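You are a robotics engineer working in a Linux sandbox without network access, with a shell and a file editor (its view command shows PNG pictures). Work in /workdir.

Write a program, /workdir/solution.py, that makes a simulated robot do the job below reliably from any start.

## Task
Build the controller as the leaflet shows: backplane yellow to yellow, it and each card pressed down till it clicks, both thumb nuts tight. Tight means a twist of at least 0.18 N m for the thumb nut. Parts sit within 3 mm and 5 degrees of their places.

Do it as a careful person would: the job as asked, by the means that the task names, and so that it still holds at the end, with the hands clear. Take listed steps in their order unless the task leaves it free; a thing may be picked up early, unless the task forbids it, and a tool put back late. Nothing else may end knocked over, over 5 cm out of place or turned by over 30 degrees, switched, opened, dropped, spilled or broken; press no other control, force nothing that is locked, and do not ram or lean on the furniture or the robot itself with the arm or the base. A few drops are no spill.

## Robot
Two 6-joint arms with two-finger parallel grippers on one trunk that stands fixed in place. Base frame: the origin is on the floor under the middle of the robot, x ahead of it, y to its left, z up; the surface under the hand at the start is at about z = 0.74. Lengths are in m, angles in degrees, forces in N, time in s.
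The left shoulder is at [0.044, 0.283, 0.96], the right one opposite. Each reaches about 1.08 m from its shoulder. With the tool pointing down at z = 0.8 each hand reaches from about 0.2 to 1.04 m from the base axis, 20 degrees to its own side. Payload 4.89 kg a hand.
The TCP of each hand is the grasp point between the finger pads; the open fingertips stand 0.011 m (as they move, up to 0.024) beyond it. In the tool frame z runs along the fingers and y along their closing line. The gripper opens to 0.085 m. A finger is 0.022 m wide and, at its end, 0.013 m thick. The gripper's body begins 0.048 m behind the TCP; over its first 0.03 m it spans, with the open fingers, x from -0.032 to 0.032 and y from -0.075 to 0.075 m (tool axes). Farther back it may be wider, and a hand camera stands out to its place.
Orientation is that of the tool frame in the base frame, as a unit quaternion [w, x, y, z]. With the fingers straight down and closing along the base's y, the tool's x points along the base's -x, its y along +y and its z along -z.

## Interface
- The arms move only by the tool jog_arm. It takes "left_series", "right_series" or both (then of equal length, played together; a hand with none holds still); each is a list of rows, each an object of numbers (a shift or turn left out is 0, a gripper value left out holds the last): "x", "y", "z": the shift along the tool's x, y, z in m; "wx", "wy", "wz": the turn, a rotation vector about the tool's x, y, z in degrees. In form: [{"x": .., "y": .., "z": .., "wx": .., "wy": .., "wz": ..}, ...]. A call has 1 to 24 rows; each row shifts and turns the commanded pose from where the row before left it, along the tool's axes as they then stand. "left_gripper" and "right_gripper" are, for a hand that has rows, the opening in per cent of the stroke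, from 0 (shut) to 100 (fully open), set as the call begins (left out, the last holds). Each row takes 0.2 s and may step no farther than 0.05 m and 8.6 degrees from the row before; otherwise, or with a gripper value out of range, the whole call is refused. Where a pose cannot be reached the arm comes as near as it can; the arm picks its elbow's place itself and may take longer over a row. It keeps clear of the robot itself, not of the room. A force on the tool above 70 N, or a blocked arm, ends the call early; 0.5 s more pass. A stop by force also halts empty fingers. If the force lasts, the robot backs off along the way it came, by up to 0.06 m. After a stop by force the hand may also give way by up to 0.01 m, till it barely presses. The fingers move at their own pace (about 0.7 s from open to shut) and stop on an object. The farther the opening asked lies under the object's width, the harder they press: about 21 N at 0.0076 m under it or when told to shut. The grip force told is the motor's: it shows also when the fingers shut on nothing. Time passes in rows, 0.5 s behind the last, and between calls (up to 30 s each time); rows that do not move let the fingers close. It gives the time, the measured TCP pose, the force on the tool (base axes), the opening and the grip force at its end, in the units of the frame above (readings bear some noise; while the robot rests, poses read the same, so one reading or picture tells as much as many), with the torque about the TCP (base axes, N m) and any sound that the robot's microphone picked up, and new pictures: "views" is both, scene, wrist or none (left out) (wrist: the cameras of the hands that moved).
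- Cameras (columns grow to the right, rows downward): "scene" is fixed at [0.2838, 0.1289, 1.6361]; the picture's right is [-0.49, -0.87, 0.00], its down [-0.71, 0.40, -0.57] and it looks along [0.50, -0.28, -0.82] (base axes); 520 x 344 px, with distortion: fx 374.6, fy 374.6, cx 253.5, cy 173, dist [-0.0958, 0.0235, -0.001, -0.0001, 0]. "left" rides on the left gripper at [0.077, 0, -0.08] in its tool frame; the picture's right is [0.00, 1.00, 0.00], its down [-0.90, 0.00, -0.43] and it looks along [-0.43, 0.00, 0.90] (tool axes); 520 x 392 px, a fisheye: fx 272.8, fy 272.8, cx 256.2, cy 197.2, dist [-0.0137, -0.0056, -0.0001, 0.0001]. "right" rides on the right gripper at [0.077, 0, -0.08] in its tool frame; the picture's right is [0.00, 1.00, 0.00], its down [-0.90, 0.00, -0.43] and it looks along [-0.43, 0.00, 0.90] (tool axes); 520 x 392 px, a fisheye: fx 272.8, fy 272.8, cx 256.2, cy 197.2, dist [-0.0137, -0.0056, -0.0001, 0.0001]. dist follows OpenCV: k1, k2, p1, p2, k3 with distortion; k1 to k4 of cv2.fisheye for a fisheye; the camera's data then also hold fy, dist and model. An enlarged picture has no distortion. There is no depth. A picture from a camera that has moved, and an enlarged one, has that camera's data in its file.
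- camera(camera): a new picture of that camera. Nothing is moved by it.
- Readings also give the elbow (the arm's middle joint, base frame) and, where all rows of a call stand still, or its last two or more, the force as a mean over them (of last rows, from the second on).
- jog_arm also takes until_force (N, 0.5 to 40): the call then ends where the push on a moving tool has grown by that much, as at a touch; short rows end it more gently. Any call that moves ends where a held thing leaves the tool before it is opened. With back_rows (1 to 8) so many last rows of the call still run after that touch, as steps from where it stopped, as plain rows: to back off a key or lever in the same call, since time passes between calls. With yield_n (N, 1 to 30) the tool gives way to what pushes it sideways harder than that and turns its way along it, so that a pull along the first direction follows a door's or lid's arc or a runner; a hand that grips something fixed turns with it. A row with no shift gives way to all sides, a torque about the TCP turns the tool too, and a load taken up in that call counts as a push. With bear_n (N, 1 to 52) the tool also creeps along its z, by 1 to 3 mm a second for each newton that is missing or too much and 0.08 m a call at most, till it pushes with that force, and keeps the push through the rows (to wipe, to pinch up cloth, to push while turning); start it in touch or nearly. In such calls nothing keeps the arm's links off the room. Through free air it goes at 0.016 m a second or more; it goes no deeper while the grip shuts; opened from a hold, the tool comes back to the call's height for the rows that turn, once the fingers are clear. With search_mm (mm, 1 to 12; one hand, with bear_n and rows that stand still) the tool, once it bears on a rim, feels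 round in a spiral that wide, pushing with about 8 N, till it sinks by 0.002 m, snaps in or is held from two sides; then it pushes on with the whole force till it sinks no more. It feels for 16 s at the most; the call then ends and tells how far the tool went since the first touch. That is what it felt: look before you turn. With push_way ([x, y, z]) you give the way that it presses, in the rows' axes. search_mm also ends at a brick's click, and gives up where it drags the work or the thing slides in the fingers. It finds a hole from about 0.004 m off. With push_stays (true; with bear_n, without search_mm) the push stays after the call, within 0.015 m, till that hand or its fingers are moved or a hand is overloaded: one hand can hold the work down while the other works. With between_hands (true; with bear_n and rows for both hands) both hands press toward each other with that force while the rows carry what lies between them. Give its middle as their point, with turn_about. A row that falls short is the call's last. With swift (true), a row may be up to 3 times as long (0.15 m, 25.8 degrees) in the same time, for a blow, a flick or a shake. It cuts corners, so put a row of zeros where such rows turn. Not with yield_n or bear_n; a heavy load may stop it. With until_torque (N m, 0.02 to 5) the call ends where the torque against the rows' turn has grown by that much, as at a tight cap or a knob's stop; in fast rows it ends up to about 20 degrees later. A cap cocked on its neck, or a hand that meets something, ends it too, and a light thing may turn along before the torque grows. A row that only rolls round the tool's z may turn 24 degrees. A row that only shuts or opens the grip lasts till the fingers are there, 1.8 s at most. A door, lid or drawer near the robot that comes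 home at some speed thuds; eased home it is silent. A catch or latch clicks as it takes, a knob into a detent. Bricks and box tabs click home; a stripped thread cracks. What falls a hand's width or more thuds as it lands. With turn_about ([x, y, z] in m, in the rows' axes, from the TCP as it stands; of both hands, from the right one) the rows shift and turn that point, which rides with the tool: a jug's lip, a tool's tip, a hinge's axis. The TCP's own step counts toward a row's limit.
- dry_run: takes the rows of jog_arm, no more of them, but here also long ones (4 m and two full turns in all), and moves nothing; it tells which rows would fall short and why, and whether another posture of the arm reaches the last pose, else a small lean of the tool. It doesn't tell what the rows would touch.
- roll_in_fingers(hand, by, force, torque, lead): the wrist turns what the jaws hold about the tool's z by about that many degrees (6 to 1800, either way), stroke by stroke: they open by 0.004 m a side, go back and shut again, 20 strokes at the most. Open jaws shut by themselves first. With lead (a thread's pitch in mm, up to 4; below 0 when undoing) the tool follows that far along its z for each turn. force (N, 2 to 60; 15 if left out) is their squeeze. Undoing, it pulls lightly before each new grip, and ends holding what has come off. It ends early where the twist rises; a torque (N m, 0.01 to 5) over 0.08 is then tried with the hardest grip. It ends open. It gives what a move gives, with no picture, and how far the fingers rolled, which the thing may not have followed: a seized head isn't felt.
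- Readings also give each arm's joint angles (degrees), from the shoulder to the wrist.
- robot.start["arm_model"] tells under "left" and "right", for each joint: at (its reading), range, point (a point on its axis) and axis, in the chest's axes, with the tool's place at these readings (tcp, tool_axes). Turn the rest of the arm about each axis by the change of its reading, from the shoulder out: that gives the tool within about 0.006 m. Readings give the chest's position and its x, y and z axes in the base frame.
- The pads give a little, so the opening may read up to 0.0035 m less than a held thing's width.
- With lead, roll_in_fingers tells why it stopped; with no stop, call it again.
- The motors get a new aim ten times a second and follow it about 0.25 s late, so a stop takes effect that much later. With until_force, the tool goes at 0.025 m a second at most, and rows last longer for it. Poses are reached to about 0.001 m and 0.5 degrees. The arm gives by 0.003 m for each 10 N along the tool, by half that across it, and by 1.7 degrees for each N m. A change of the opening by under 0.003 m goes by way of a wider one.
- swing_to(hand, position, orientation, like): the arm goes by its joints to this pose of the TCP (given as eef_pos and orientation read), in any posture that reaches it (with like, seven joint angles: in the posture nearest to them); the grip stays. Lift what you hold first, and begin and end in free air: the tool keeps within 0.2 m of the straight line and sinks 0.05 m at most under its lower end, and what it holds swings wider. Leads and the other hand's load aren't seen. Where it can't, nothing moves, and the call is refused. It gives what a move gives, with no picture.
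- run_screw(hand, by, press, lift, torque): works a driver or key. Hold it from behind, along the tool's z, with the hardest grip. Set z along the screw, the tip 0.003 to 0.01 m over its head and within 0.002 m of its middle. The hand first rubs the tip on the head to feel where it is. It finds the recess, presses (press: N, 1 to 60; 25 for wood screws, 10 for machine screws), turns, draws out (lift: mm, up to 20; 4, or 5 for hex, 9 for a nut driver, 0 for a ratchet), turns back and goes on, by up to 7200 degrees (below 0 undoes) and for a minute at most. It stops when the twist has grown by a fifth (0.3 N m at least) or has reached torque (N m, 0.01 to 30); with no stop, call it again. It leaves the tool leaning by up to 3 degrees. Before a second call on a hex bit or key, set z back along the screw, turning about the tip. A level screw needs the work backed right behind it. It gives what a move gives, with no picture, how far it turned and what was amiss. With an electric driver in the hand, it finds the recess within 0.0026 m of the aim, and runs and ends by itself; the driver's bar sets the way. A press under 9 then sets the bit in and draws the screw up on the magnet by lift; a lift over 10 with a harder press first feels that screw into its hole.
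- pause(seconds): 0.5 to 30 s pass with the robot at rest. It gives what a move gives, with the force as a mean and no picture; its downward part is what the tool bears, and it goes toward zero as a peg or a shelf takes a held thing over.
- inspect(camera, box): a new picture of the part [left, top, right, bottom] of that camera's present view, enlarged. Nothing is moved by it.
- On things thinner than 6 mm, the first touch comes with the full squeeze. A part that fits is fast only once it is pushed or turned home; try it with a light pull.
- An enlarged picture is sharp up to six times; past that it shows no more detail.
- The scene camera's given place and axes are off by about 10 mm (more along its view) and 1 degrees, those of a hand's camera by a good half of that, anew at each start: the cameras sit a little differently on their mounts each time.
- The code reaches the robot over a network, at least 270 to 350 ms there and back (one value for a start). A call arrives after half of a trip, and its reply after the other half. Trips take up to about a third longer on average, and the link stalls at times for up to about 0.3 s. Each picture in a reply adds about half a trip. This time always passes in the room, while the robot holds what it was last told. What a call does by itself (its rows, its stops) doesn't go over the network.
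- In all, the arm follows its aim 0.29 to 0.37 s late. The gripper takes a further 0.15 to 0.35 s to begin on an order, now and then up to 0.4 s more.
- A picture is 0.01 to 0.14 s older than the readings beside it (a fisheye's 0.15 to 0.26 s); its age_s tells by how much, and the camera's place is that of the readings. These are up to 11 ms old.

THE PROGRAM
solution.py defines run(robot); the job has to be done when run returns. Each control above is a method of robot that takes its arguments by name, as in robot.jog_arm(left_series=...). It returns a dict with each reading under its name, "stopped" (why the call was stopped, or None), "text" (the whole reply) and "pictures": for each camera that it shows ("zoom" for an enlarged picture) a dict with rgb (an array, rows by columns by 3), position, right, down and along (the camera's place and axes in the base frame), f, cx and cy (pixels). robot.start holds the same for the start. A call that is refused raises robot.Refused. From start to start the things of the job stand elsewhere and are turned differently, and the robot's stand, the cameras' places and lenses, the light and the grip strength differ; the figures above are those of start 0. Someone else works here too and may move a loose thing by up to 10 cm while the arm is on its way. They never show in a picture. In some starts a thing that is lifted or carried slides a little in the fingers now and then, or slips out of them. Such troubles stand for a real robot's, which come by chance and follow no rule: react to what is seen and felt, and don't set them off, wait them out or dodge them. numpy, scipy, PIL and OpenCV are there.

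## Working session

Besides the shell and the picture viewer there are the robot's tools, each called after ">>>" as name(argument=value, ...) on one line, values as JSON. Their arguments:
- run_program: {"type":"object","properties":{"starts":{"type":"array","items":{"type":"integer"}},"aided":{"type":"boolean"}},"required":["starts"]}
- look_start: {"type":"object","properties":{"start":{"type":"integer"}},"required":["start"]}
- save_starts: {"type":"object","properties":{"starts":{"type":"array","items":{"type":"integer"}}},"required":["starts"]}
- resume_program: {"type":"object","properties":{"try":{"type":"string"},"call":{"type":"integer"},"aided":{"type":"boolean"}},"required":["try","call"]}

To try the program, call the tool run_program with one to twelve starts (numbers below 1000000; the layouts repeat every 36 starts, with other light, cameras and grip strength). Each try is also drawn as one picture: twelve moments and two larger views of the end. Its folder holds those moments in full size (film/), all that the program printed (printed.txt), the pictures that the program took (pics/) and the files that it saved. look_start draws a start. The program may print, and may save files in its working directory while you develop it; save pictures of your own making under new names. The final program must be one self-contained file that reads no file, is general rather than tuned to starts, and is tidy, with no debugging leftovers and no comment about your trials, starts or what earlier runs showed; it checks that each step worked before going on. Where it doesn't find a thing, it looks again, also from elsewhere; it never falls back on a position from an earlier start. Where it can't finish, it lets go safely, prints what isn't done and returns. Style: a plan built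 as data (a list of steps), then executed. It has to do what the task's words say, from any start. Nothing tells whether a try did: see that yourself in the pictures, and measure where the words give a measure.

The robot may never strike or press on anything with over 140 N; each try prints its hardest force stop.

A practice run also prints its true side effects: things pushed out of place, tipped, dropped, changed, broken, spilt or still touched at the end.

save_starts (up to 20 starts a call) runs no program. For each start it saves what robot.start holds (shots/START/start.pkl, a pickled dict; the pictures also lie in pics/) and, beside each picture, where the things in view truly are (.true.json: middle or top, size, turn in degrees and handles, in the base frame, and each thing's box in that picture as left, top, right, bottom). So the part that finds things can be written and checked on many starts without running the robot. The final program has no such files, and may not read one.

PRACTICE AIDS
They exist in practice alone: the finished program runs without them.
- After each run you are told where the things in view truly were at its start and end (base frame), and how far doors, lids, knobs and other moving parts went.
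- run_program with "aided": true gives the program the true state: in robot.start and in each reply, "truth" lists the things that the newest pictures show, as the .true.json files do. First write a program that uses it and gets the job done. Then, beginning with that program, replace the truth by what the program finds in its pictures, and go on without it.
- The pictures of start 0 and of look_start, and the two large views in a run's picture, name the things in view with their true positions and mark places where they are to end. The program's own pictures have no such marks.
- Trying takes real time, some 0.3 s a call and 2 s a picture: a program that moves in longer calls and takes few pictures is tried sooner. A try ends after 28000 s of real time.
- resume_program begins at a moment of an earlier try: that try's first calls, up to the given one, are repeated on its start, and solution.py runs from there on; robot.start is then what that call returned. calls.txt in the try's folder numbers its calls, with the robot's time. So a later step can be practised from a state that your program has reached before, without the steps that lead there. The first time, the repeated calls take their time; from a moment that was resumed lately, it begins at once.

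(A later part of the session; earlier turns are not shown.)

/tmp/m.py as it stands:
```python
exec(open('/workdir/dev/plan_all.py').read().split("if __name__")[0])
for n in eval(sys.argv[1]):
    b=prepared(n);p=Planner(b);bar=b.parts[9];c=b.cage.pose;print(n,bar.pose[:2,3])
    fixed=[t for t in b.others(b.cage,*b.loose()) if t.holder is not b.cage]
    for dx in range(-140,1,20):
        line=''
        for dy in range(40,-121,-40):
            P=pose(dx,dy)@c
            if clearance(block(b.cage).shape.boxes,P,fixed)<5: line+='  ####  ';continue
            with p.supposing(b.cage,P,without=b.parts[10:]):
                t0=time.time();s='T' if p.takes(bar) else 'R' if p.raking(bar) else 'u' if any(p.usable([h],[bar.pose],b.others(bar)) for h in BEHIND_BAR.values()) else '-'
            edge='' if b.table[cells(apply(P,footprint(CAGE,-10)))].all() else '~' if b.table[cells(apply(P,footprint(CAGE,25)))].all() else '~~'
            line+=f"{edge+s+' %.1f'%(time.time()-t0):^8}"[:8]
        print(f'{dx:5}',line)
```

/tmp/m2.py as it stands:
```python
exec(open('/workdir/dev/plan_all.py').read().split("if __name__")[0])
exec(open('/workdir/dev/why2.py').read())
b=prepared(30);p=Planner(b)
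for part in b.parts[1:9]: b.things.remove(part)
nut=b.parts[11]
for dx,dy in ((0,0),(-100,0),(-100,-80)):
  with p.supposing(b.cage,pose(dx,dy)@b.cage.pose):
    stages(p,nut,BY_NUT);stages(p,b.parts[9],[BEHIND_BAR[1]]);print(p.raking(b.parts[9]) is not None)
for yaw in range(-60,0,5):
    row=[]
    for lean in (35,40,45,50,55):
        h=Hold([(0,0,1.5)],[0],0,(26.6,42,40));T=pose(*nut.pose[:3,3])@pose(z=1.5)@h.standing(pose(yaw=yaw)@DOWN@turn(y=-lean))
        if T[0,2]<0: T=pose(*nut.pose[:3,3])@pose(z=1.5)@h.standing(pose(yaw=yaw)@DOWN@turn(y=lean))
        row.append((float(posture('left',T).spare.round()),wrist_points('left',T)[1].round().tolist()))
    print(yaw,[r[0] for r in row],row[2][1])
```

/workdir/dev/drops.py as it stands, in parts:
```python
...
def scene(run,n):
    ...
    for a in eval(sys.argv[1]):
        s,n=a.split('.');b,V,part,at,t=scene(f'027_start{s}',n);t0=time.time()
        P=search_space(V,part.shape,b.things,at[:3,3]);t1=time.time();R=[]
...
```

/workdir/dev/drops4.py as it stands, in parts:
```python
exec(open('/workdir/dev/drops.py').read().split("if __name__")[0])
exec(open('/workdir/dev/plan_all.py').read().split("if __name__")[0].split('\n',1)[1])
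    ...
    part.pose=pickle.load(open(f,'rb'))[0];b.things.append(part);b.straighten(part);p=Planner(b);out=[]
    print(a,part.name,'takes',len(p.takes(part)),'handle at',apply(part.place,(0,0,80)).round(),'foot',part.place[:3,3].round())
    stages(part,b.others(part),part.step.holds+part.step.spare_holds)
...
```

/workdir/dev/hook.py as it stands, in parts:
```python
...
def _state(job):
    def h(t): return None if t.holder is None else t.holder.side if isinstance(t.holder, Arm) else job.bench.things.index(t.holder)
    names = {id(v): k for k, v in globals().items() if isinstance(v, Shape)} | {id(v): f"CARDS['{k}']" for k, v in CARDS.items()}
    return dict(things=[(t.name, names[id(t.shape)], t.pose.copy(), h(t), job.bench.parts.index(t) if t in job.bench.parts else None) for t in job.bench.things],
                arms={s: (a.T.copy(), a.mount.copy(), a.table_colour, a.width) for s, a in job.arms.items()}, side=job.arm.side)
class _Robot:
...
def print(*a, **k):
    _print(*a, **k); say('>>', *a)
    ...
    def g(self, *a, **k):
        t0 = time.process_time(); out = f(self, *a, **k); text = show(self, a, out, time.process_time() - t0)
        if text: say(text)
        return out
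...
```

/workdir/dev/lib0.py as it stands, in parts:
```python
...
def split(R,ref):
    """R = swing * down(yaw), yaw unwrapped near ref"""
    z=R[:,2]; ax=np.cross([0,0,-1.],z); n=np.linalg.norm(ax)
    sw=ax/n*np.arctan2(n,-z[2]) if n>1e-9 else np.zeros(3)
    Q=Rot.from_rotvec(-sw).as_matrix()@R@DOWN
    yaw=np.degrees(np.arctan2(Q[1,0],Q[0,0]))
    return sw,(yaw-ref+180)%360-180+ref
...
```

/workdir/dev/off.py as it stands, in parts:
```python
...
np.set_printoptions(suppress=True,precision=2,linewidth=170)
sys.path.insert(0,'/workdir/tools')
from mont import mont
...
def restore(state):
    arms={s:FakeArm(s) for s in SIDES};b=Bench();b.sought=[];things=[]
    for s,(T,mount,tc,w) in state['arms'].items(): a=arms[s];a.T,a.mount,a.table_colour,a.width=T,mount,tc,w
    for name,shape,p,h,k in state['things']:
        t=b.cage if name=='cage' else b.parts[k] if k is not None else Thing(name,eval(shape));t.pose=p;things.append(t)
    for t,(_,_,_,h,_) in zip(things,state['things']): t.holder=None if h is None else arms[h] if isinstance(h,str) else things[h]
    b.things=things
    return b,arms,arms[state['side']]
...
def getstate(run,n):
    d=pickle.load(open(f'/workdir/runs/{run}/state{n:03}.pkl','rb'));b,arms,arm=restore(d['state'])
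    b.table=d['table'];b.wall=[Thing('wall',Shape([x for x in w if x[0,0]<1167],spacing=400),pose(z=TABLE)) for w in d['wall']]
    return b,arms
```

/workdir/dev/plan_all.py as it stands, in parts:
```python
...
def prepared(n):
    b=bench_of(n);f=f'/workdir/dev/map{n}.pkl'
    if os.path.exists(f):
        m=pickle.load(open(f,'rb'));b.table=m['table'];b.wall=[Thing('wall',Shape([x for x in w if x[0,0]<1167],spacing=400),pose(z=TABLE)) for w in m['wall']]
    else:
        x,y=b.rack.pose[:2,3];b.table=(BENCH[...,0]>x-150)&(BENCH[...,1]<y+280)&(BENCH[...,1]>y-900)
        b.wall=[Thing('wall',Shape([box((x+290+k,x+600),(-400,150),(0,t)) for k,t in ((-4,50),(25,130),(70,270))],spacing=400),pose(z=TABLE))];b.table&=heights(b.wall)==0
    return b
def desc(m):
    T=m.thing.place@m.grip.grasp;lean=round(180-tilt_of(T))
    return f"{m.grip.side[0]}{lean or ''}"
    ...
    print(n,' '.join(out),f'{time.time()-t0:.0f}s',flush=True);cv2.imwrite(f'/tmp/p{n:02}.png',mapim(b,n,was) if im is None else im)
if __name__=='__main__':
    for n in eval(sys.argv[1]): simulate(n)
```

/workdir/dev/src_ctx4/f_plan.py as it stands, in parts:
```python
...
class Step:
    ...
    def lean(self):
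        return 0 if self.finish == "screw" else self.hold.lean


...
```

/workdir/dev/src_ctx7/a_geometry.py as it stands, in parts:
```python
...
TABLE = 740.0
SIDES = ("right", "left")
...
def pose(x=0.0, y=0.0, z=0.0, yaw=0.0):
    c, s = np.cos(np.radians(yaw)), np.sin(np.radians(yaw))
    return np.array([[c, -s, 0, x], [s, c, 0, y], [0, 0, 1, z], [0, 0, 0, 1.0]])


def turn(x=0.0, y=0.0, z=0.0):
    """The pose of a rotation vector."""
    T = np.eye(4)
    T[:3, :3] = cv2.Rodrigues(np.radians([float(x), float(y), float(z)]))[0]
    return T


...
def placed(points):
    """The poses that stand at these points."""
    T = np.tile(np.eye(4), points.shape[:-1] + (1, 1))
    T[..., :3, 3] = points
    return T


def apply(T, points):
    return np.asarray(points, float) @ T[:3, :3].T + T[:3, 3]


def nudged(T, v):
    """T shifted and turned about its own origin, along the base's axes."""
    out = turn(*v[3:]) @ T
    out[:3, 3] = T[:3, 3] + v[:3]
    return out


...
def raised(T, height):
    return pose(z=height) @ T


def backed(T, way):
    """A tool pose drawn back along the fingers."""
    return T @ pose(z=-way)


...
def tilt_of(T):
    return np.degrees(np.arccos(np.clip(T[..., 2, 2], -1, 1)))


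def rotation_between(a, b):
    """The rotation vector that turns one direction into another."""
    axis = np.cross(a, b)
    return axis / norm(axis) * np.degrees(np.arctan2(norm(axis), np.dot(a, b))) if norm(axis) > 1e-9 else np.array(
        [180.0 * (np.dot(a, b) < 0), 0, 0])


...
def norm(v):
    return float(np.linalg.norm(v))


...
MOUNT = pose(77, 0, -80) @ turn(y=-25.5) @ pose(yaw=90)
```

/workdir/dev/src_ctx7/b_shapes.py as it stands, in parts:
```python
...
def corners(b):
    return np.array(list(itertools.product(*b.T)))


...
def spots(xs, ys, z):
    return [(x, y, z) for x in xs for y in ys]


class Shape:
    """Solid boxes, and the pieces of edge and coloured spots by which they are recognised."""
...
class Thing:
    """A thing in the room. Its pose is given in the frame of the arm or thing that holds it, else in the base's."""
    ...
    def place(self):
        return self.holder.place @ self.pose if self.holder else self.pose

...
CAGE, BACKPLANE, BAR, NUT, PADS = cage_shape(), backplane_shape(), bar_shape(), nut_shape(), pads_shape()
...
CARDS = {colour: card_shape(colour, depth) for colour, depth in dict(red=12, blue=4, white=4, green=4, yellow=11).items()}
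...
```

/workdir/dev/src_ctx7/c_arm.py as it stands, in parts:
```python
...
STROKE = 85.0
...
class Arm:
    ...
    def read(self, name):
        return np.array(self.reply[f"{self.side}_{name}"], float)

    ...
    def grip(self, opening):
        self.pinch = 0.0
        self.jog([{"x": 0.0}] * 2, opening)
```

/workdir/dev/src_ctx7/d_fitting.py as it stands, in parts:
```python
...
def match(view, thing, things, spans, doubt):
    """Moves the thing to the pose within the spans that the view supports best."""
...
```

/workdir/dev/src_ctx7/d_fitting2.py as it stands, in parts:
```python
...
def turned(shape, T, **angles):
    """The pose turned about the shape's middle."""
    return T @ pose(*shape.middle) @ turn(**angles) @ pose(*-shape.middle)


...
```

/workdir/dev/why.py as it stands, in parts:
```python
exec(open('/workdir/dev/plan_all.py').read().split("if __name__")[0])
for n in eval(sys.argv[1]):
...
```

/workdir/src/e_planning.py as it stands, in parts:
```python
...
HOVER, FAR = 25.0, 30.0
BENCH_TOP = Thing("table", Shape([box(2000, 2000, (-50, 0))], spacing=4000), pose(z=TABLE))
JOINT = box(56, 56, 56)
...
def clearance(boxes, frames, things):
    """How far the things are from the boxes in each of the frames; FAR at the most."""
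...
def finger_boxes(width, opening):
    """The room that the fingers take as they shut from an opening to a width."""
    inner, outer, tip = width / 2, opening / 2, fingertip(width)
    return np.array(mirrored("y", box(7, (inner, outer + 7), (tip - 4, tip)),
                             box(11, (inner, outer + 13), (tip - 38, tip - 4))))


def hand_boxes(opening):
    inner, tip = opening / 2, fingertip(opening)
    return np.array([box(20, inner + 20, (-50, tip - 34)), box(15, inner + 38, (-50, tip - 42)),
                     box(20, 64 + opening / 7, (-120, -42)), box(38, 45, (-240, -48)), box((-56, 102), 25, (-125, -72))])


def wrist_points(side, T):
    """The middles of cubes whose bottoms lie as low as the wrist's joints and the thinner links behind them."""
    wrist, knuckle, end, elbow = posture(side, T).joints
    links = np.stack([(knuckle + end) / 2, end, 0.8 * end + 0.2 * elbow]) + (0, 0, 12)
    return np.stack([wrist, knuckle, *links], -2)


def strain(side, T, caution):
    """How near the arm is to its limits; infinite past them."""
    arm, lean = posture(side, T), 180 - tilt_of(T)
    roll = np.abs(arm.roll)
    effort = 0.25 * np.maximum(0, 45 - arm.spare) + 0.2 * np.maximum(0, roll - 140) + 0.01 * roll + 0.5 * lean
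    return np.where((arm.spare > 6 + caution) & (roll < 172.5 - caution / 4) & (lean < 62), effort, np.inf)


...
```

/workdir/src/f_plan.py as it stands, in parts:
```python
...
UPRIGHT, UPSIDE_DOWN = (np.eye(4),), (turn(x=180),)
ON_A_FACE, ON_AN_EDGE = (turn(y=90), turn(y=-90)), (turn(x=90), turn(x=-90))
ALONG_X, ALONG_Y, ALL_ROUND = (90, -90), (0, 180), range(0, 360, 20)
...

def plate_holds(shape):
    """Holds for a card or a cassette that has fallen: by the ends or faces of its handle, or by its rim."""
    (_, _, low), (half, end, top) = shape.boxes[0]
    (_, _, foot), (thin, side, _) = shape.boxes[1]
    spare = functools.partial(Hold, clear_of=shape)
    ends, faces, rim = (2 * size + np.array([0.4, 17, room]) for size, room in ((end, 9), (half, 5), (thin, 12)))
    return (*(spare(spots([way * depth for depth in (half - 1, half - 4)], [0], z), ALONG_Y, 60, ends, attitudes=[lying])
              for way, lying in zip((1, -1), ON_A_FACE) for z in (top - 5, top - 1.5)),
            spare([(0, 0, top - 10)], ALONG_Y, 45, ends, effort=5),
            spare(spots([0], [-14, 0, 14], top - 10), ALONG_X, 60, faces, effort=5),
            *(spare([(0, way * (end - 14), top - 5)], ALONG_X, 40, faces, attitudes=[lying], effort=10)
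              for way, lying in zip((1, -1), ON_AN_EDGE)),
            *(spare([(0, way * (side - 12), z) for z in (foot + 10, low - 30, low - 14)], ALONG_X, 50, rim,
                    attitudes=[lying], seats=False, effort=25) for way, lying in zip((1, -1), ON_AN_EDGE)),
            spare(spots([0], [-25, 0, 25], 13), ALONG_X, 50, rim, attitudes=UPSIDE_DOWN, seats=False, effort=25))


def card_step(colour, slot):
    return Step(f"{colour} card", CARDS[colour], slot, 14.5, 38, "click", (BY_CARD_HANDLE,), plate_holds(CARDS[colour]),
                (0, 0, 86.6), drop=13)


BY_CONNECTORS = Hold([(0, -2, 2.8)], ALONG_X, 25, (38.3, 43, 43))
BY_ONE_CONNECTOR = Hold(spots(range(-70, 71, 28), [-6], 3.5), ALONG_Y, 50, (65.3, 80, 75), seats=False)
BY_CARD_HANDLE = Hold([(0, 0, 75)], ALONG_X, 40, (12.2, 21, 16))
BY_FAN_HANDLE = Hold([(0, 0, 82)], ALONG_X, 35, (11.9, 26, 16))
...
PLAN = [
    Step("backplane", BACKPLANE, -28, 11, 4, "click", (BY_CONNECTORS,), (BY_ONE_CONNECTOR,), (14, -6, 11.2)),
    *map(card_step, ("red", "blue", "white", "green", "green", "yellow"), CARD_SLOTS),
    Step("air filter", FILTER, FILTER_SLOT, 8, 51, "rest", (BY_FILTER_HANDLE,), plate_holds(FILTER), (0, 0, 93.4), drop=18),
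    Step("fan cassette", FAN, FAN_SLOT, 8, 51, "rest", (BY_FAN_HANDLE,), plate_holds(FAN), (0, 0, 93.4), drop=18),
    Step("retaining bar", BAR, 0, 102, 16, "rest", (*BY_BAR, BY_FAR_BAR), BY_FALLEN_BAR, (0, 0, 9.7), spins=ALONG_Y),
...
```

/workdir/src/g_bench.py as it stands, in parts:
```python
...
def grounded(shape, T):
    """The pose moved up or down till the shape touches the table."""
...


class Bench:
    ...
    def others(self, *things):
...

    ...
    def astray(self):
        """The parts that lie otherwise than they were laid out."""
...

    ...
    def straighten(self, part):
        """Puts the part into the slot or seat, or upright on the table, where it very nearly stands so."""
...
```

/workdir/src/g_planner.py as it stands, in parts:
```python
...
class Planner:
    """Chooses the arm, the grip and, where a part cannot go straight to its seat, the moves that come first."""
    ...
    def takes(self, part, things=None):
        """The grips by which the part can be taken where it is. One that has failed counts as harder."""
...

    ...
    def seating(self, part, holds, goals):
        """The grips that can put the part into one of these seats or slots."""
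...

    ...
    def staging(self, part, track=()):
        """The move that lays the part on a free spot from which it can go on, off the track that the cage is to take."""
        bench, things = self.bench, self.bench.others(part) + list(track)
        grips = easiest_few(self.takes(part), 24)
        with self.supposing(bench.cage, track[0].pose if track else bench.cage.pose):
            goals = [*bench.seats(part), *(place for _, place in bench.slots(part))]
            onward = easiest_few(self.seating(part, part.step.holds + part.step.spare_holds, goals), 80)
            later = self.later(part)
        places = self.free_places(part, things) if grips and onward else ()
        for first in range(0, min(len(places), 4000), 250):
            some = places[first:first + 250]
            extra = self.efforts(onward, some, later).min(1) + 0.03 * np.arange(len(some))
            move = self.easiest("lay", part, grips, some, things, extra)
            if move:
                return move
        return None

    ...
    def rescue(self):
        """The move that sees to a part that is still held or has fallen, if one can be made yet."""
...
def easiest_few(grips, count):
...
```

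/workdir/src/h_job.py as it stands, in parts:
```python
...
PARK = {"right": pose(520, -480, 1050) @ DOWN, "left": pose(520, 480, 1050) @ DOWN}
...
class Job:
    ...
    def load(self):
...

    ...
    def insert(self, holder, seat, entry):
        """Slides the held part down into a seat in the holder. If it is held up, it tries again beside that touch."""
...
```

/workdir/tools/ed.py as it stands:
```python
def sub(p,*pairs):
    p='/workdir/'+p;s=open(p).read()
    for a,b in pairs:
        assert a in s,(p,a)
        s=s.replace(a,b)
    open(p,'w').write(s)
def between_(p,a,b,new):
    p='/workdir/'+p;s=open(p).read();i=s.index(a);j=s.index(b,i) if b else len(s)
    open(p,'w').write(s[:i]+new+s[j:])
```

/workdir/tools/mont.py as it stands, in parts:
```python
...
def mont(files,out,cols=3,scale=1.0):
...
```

View /workdir/v/a.png

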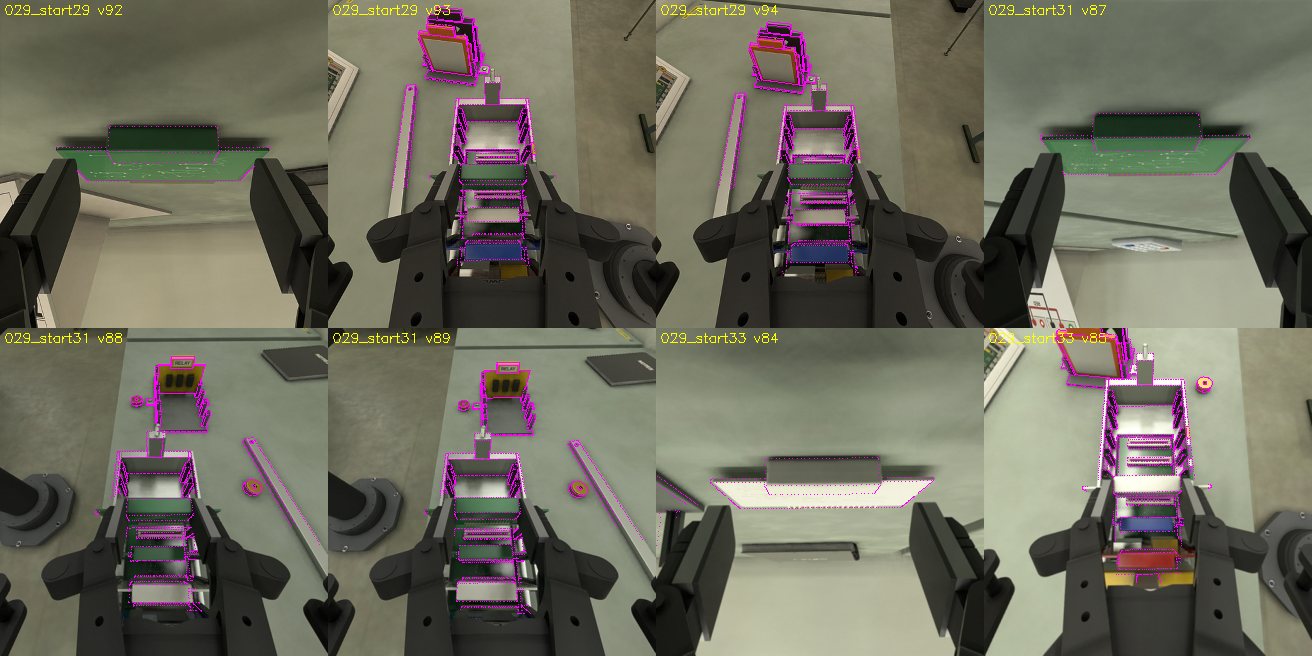

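```bash
cd /workdir; cat dev/drops.py | head -30; cat > dev/mkscenes.py <<'E'
"""collects fallen-part scenes into dev/scenes.pkl: name -> dict(state, table, wall, k)"""
exec(open('/workdir/dev/drops.py').read().split("if __name__")[0])
exec(open('/workdir/dev/plan_all.py').read().split("if __name__")[0].split('\n',1)[1])
import re
def dump(b,part):
    def h(t): return None if t.holder is None else b.things.index(t.holder)
    names={id(v):k for k,v in globals().items() if isinstance(v,Shape)}|{id(v):f"CARDS['{k}']" for k,v in CARDS.items()}
    things=[(t.name,names[id(t.shape)],t.pose.copy(),h(t),b.parts.index(t) if t in b.parts else None) for t in b.things]
    return dict(state=dict(things=things,arms={},side='left'),table=b.table,wall=[w.shape.boxes for w in b.wall],k=b.parts.index(part))
S={}
for f in sorted(glob.glob('/workdir/dev/found*.*.pkl')):
    a=f.split('found')[1][:-4];s,n=a.split('.');b,V,part,at,t=scene(f'027_start{s}',n);m=prepared(int(s));b.table,b.wall=m.table,m.wall
    part.pose=pickle.load(open(f,'rb'))[0];b.things.append(part);b.straighten(part)
    if part in b.astray(): S[a]=dump(b,part)
for f in sorted(glob.glob('/workdir/runs/*/log.txt')):
    run=f.split('/')[-2]
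    if int(run[:3])<29: continue
    for l in open(f):
        m=re.match(r'\[(\d+) \d+s v(\d+)\] +confirm (.*?) True .*?holder None (?:err \[(.*?)\])?',l)
        if not m or m.group(4) and norm(np.array(m.group(4).split(),float))>4: continue
        try: b,arms=getstate(run,int(m.group(1)))
        except FileNotFoundError: continue
        b.wall=prepared(int(run.split('start')[1])%36).wall
        part=b.things[-1]
        if part in b.astray(): S[f"{run[1:3]}/{run.split('start')[1]}v{m.group(2)}"]=dump(b,part)
pickle.dump(S,open('/workdir/dev/scenes.pkl','wb'));print(len(S),list(S))
E
OMP_NUM_THREADS=1 python3 dev/mkscenes.py
```

```text
exec(open('/workdir/dev/off.py').read())
import os
def scene(run,n):
    d=pickle.load(open(f'/workdir/runs/{run}/drop{n}.pkl','rb'));V=[]
    for k in d['views']:
        b,v=getview(run,k)
        if V: v.arm=V[0].arm
        V.append(v)
    part=b.parts[d['k']];key=part.name.split()[0]
    ts=[t for v in V for t in v.truth if key in t['name'] and t['centre'][2]>.7 and 'capsule' not in t['name']]
    if key in('green','thumb'): ts=[t for t in ts if all(norm(apply(p.place,p.shape.middle)-np.array(t['centre'])*1000)>8 for p in b.things if p.name==part.name)]
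    t=min(ts,key=lambda t:norm(np.array(t['centre'])[:2]*1000-d['at'][:2,3])) if ts else None
    return b,V,part,d['at'],t
def terr(part,T,t):
    if not t: return 'no truth'
    c=apply(T,part.shape.middle)-np.array(t['centre'])*1000
    return f"d {norm(c):.1f} tilt {tilt_of(T):.0f}/{t['tilt']}"
ALL=[f"{f.split('/')[-2][9:]}.{f[-5]}" for f in sorted(glob.glob('/workdir/runs/027_*/drop*.pkl'))]
if __name__=='__main__':
    for a in eval(sys.argv[1]):
        s,n=a.split('.');b,V,part,at,t=scene(f'027_start{s}',n);t0=time.time()
        P=search_space(V,part.shape,b.things,at[:3,3]);t1=time.time();R=[]
        things=b.things+[part]
        for k,part.pose in enumerate(P):
            fit(V,{part:(6,6,6,8,8,8)},things,(8,6,4,3,2,2))
            R.append((support(V,part,things),colour_match(V,part,things),sum(t.count for t in traces_of(V,[part],things,1))/len(V)/len(part.shape.pieces),k,part.pose))
        pickle.dump((P,R),open(f'/tmp/dr{a}.pkl','wb'))
        R.sort(key=lambda r:-r[0]-.3*r[1])
        print(a,part.name,f'{t1-t0:.0f}+{time.time()-t1:.0f}s',' | '.join(f"{r[0]:.2f} {r[1]:.2f} {r[2]:.2f} #{r[3]} {terr(part,r[4],t)}" for r in R[:2]),flush=True)
76 ['0.0', '0.3', '0.4', '1.0', '1.1', '1.2', '11.0', '11.1', '11.2', '3.0', '3.1', '5.0', '5.1', '5.2', '5.3', '6.0', '6.1', '6.2', '7.2', '7.3', '9.0', '9.1', '9.2', '9.3', '9.4', '29/15v17', '29/15v28', '29/15v47', '29/15v58', '29/15v69', '29/17v77', '29/19v50', '29/22v43', '29/22v68', '29/24v78', '29/25v80', '29/25v98', '29/25v109', '29/25v120', '29/25v131', '29/25v142', '29/25v153', '29/26v55', '29/26v66', '29/26v81', '29/27v29', '29/27v40', '29/27v51', '29/27v62', '29/27v82', '29/27v93', '29/27v104', '29/27v115', '29/27v126', '29/27v137', '29/29v17', '29/29v91', '29/29v104', '29/29v118', '29/29v131', '29/29v142',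 '29/31v22', '29/31v49', '29/31v62', '29/31v75', '29/31v86', '29/31v99', '29/31v113', '29/32v38', '29/32v51', '29/32v64', '29/32v78', '29/33v59', '29/33v72', '29/33v83', '29/33v95']
```

```bash
cd /workdir; cat > dev/resc.py <<'E'
"""resc.py i n [names]: plays the planner on the fallen-part scenes"""
exec(open('/workdir/dev/plan_all.py').read().split("if __name__")[0])
S=pickle.load(open('/workdir/dev/scenes.pkl','rb'))
def load_scene(a):
    d=S[a];st=dict(d['state']);st['arms']={s:(PARK[s],MOUNT,None,85) for s in SIDES};b,arms,_=restore(st)
    b.table=d['table'];b.wall=[Thing('wall',Shape(list(w),spacing=400),pose(z=TABLE)) for w in d['wall']]
    return b,b.parts[d['k']]
def settle(part,goal,rng):
    T=nudged(goal,np.r_[rng.normal(0,2,2),0,0,0,rng.normal(0,2)])
    if part.step.drop:   # rests on two of its boxes
        T=T@turn(y=90)@turn(y=-90) ;best=None
        if abs(tilt_of(T)-90)>25: 
            up=T[:3,0]*np.sign(T[2,0] or 1);T=nudged(T@pose(*part.shape.middle),np.r_[0,0,0,rotation_between(up,(0,0,1))])@pose(*-part.shape.middle)
        T=min((grounded(part.shape,turned(part.shape,T,y=a)) for a in np.arange(-25,25,.5)),key=lambda T:apply(T,(0,0,50))[2])
    else:
        up=max((s*T[:3,k] for k in range(3) for s in (1,-1) if k==2 or part.shape is not NUT or tilt_of(T)//35 in (2,)),key=lambda v:v[2])
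        T=nudged(T,np.r_[0,0,0,rotation_between(up,(0,0,1))])
    return grounded(part.shape,T)
def play(a,steps=5):
    b,part=load_scene(a);p=Planner(b);out=[];t0=time.time();rng=np.random.default_rng(1);tilt=tilt_of(part.pose);n=len(p.takes(part))
    for k in range(steps):
        if part not in b.astray(): out.append('OK');break
        m=p.rescue()
        if not m: out.append('NONE');break
        t=m.thing
        out.append(f"{m.manner}{'' if t is part else '-'+t.name.split()[0]} {desc(m)}>{180-tilt_of(m.goal@m.grip.grasp):.0f} w{m.grip.hold.width:.0f} e{m.grip.effort:.0f}")
        t.holder=None;t.pose=m.goal.copy() if m.manner in('park','install') else settle(t,m.goal,rng)
        if t.step: b.straighten(t)
    else: out.append('LOOP' if part in b.astray() else 'OK')
    print(a,part.name.split()[0],f't{tilt:.0f} n{n} {time.time()-t0:.0f}s',' | '.join(out),flush=True)
if __name__=='__main__':
    names=sys.argv[3].split(',') if len(sys.argv)>3 else list(S)
    for a in names[int(sys.argv[1])::int(sys.argv[2])]: play(a)
E
cat > dev/resc.sh <<'E'
cd /workdir; export OMP_NUM_THREADS=1
timeout 560 python3 dev/resc.py 0 2 $1 > /tmp/r0.txt 2>&1 & timeout 560 python3 dev/resc.py 1 2 $1 > /tmp/r1.txt 2>&1; wait; sort -V /tmp/r0.txt /tmp/r1.txt
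E
pkill -f plan_all; cat /tmp/pa0.txt | tr -d '\0' | sort -n | uniq | tail -8; bash dev/resc.sh
```

```text
15 [lay nut r15 [-119. -363.]] r l l r r5 l15 r15 r r r l r 9s
16 [lay nut l5 [-64. 186.]] r r l r r r r r r r l r 10s
17 [lay bar r [ -91. -500.]] [lay nut l5 [-241. -245.]] r r l10 r r r10 r5 r r r r r 11s
18 [lay nut l [-145. -323.]] [lay nut l31 [-168.  157.]] r r15 l15 r5 l10 l5 l r r l5 r l 26s
19 [drag cage l [-20.   0.] turn 0] [lay nut r17 [  32. -701.]] r l l l l5 l5 l10 r5 r10 r30 l r 9s
21 [drag cage r [-20.   0.] turn 0] [lay nut l20 [-94. 207.]] [lay nut r15 [-216. -378.]] r r r10 r r r5 r r r r l r 13s
22 r r l r r r r r r r l r 6s
23 [drag cage l [-20.   0.] turn 0] [lay nut l35 [-314. -307.]] r l l l l l l5 r r r l r 10s
0.0 yellow t0 n22 1s park l30>30 w48 e19 | OK
0.3 fan t120 n0 2s NONE
0.4 thumb t76 n0 1s NONE
1.0 red t68 n149 1s park l58>10 w12 e29 | OK
1.1 yellow t110 n0 2s NONE
1.2 blue t90 n0 2s NONE
3.0 yellow t30 n62 1s park r8>35 w12 e4 | OK
3.1 green t22 n167 1s park r8>30 w48 e8 | OK
5.0 white t52 n0 2s NONE
5.1 yellow t21 n353 1s park r21>0 w48 e16 | OK
5.2 blue t33 n316 1s park r18>15 w12 e9 | OK
5.3 air t90 n35 1s park r30>60 w47 e24 | OK
6.0 white t43 n141 1s park r22>25 w12 e11 | OK
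6.1 blue t69 n0 2s NONE
6.2 green t45 n187 1s park r39>10 w12 e20 | OK
7.2 blue t1 n300 1s park r10>10 w12 e6 | OK
7.3 fan t17 n20 45s lay r33>40 w47 e17 | lay l>0 w47 e1 | lay l>0 w47 e0 | lay l>0 w47 e0 | lay l>0 w47 e0 | LOOP
9.0 red t47 n10 1s park r8>55 w48 e28 | OK
9.1 yellow t6 n238 1s park l9>15 w12 e12 | OK
9.2 white t56 n62 1s park r1>55 w48 e2 | OK
9.3 fan t95 n0 1s NONE
9.4 thumb t178 n195 10s lay l4>61 w27 e2 | lay l5>57 w27 e3 | lay l>60 w27 e0 | lay l>60 w27 e1 | lay l>60 w27 e1 | LOOP
11.0 green t25 n302 1s park r20>5 w12 e10 | OK
11.1 white t38 n188 1s park l38>0 w48 e24 | OK
11.2 yellow t92 n0 2s NONE
29/15v17 thumb t179 n3 9s lay r31>43 w27 e22 | lay r5>58 w27 e3 | lay r>60 w27 e0 | lay r5>62 w27 e3 | lay r>60 w27 e1 | LOOP
29/15v28 thumb t91 n0 1s NONE
29/15v47 blue t89 n12 16s lay l1>0 w48 e6 | lay l2>0 w48 e1 | park l28>60 w48 e14 | OK
29/15v58 blue t89 n19 9s lay l1>0 w48 e1 | park l28>60 w48 e14 | OK
29/15v69 blue t88 n32 1s park l28>60 w48 e14 | OK
29/17v77 air t90 n8 0s install r60>30 w47 e44 | OK
29/19v50 white t71 n4 4s NONE
29/22v43 air t68 n4 1s park r60>10 w8 e47 | OK
29/22v68 retaining t5 n62 3s lay r5>0 w18 e28 | OK
29/24v78 air t91 n0 3s NONE
29/25v80 red t90 n28 1s park l40>50 w48 e21 | OK
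29/25v98 blue t122 n54 39s lay l12>20 w48 e7 | lay l4>0 w48 e2 | lay l4>0 w48 e2 | lay l4>0 w48 e2 | lay l4>0 w48 e2 | LOOP
29/25v109 blue t86 n27 40s lay l5>0 w48 e2 | lay l4>0 w48 e2 | lay l4>0 w48 e2 | lay l4>0 w48 e2 | lay l4>0 w48 e2 | LOOP
29/25v120 blue t86 n30 42s lay l4>0 w48 e2 | lay l4>0 w48 e2 | lay l4>0 w48 e2 | lay l4>0 w48 e2 | lay l4>0 w48 e2 | LOOP
29/25v131 blue t85 n29 40s lay l5>0 w48 e3 | lay l4>0 w48 e2 | lay l4>0 w48 e2 | lay l4>0 w48 e2 | lay l4>0 w48 e2 | LOOP
29/25v142 blue t86 n30 40s lay l4>0 w48 e2 | lay l4>0 w48 e2 | lay l4>0 w48 e2 | lay l4>0 w48 e2 | lay l4>0 w48 e2 | LOOP
29/25v153 blue t86 n30 39s lay l4>0 w48 e2 | lay l4>0 w48 e2 | lay l4>0 w48 e2 | lay l4>0 w48 e2 | lay l4>0 w48 e2 | LOOP
29/26v55 air t48 n304 1s install r48>0 w8 e24 | OK
29/26v66 air t34 n297 1s install r34>0 w8 e17 | OK
29/26v81 fan t15 n200 0s install r15>0 w12 e7 | OK
29/27v29 white t41 n20 7s lay r14>59 w2 e44 | install r55>40 w48 e32 | OK
29/27v40 white t89 n114 0s install r59>30 w48 e29 | OK
29/27v51 white t88 n26 10s lay r5>0 w48 e3 | park r28>60 w48 e26 | OK
29/27v62 white t88 n95 1s park r28>60 w48 e24 | OK
29/27v82 green t105 n4 49s lay l27>35 w48 e14 | lay l2>0 w48 e1 | lay l2>0 w48 e1 | lay l2>0 w48 e1 | lay l2>0 w48 e1 | LOOP
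29/27v93 green t89 n30 51s lay l1>0 w48 e0 | lay l2>0 w48 e1 | lay l2>0 w48 e1 | lay l2>0 w48 e1 | lay l2>0 w48 e1 | LOOP
29/27v104 green t87 n28 50s lay l3>0 w48 e2 | lay l2>0 w48 e1 | lay l2>0 w48 e1 | lay l2>0 w48 e1 | lay l2>0 w48 e1 | LOOP
29/27v115 green t88 n30 53s lay l2>0 w48 e1 | lay l2>0 w48 e1 | lay l2>0 w48 e1 | lay l2>0 w48 e1 | lay l2>0 w48 e1 | LOOP
29/27v126 green t89 n33 19s lay l1>0 w48 e0 | lay l2>0 w48 e1 | park l28>60 w48 e23 | OK
29/27v137 green t89 n30 54s lay l1>0 w48 e1 | lay l2>0 w48 e1 | lay l2>0 w48 e1 | lay l2>0 w48 e1 | lay l2>0 w48 e1 | LOOP
29/29v17 thumb t6 n576 1s lay l6>0 w27 e3 | OK
29/29v91 green t89 n52 1s install l39>50 w48 e19 | OK
29/29v104 green t19 n79 1s install r11>30 w48 e6 | OK
29/29v118 green t92 n0 2s NONE
29/29v131 green t92 n28 55s lay l26>25 w48 e17 | lay l2>0 w48 e1 | lay l2>0 w48 e1 | lay l2>0 w48 e1 | lay l2>0 w48 e1 | LOOP
29/29v142 green t87 n27 52s lay l3>0 w48 e1 | lay l2>0 w48 e1 | lay l2>0 w48 e1 | lay l2>0 w48 e1 | lay l2>0 w48 e1 | LOOP
29/31v22 backplane t31 n110 0s install r31>0 w38 e16 | OK
29/31v49 green t89 n0 2s NONE
29/31v62 green t89 n0 2s NONE
29/31v75 green t89 n5 5s lay r11>10 w48 e8 | install r33>55 w48 e17 | OK
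29/31v86 green t89 n111 1s install r34>55 w48 e17 | OK
29/31v99 green t19 n104 1s install r11>30 w48 e6 | OK
29/31v113 yellow t102 n0 2s NONE
29/32v38 white t90 n8 13s lay l52>61 w2 e56 | lay l30>5 w48 e21 | install r53>35 w48 e32 | OK
29/32v51 white t88 n0 2s NONE
29/32v64 white t89 n61 1s install r44>45 w48 e23 | OK
29/32v78 green t38 n0 3s NONE
29/33v59 white t90 n0 3s NONE
29/33v72 white t91 n2 4s lay l25>25 w48 e16 | install l43>45 w48 e22 | OK
29/33v83 white t89 n51 1s install l44>45 w48 e22 | OK
29/33v95 white t19 n177 1s install r4>15 w48 e8 | OK
```

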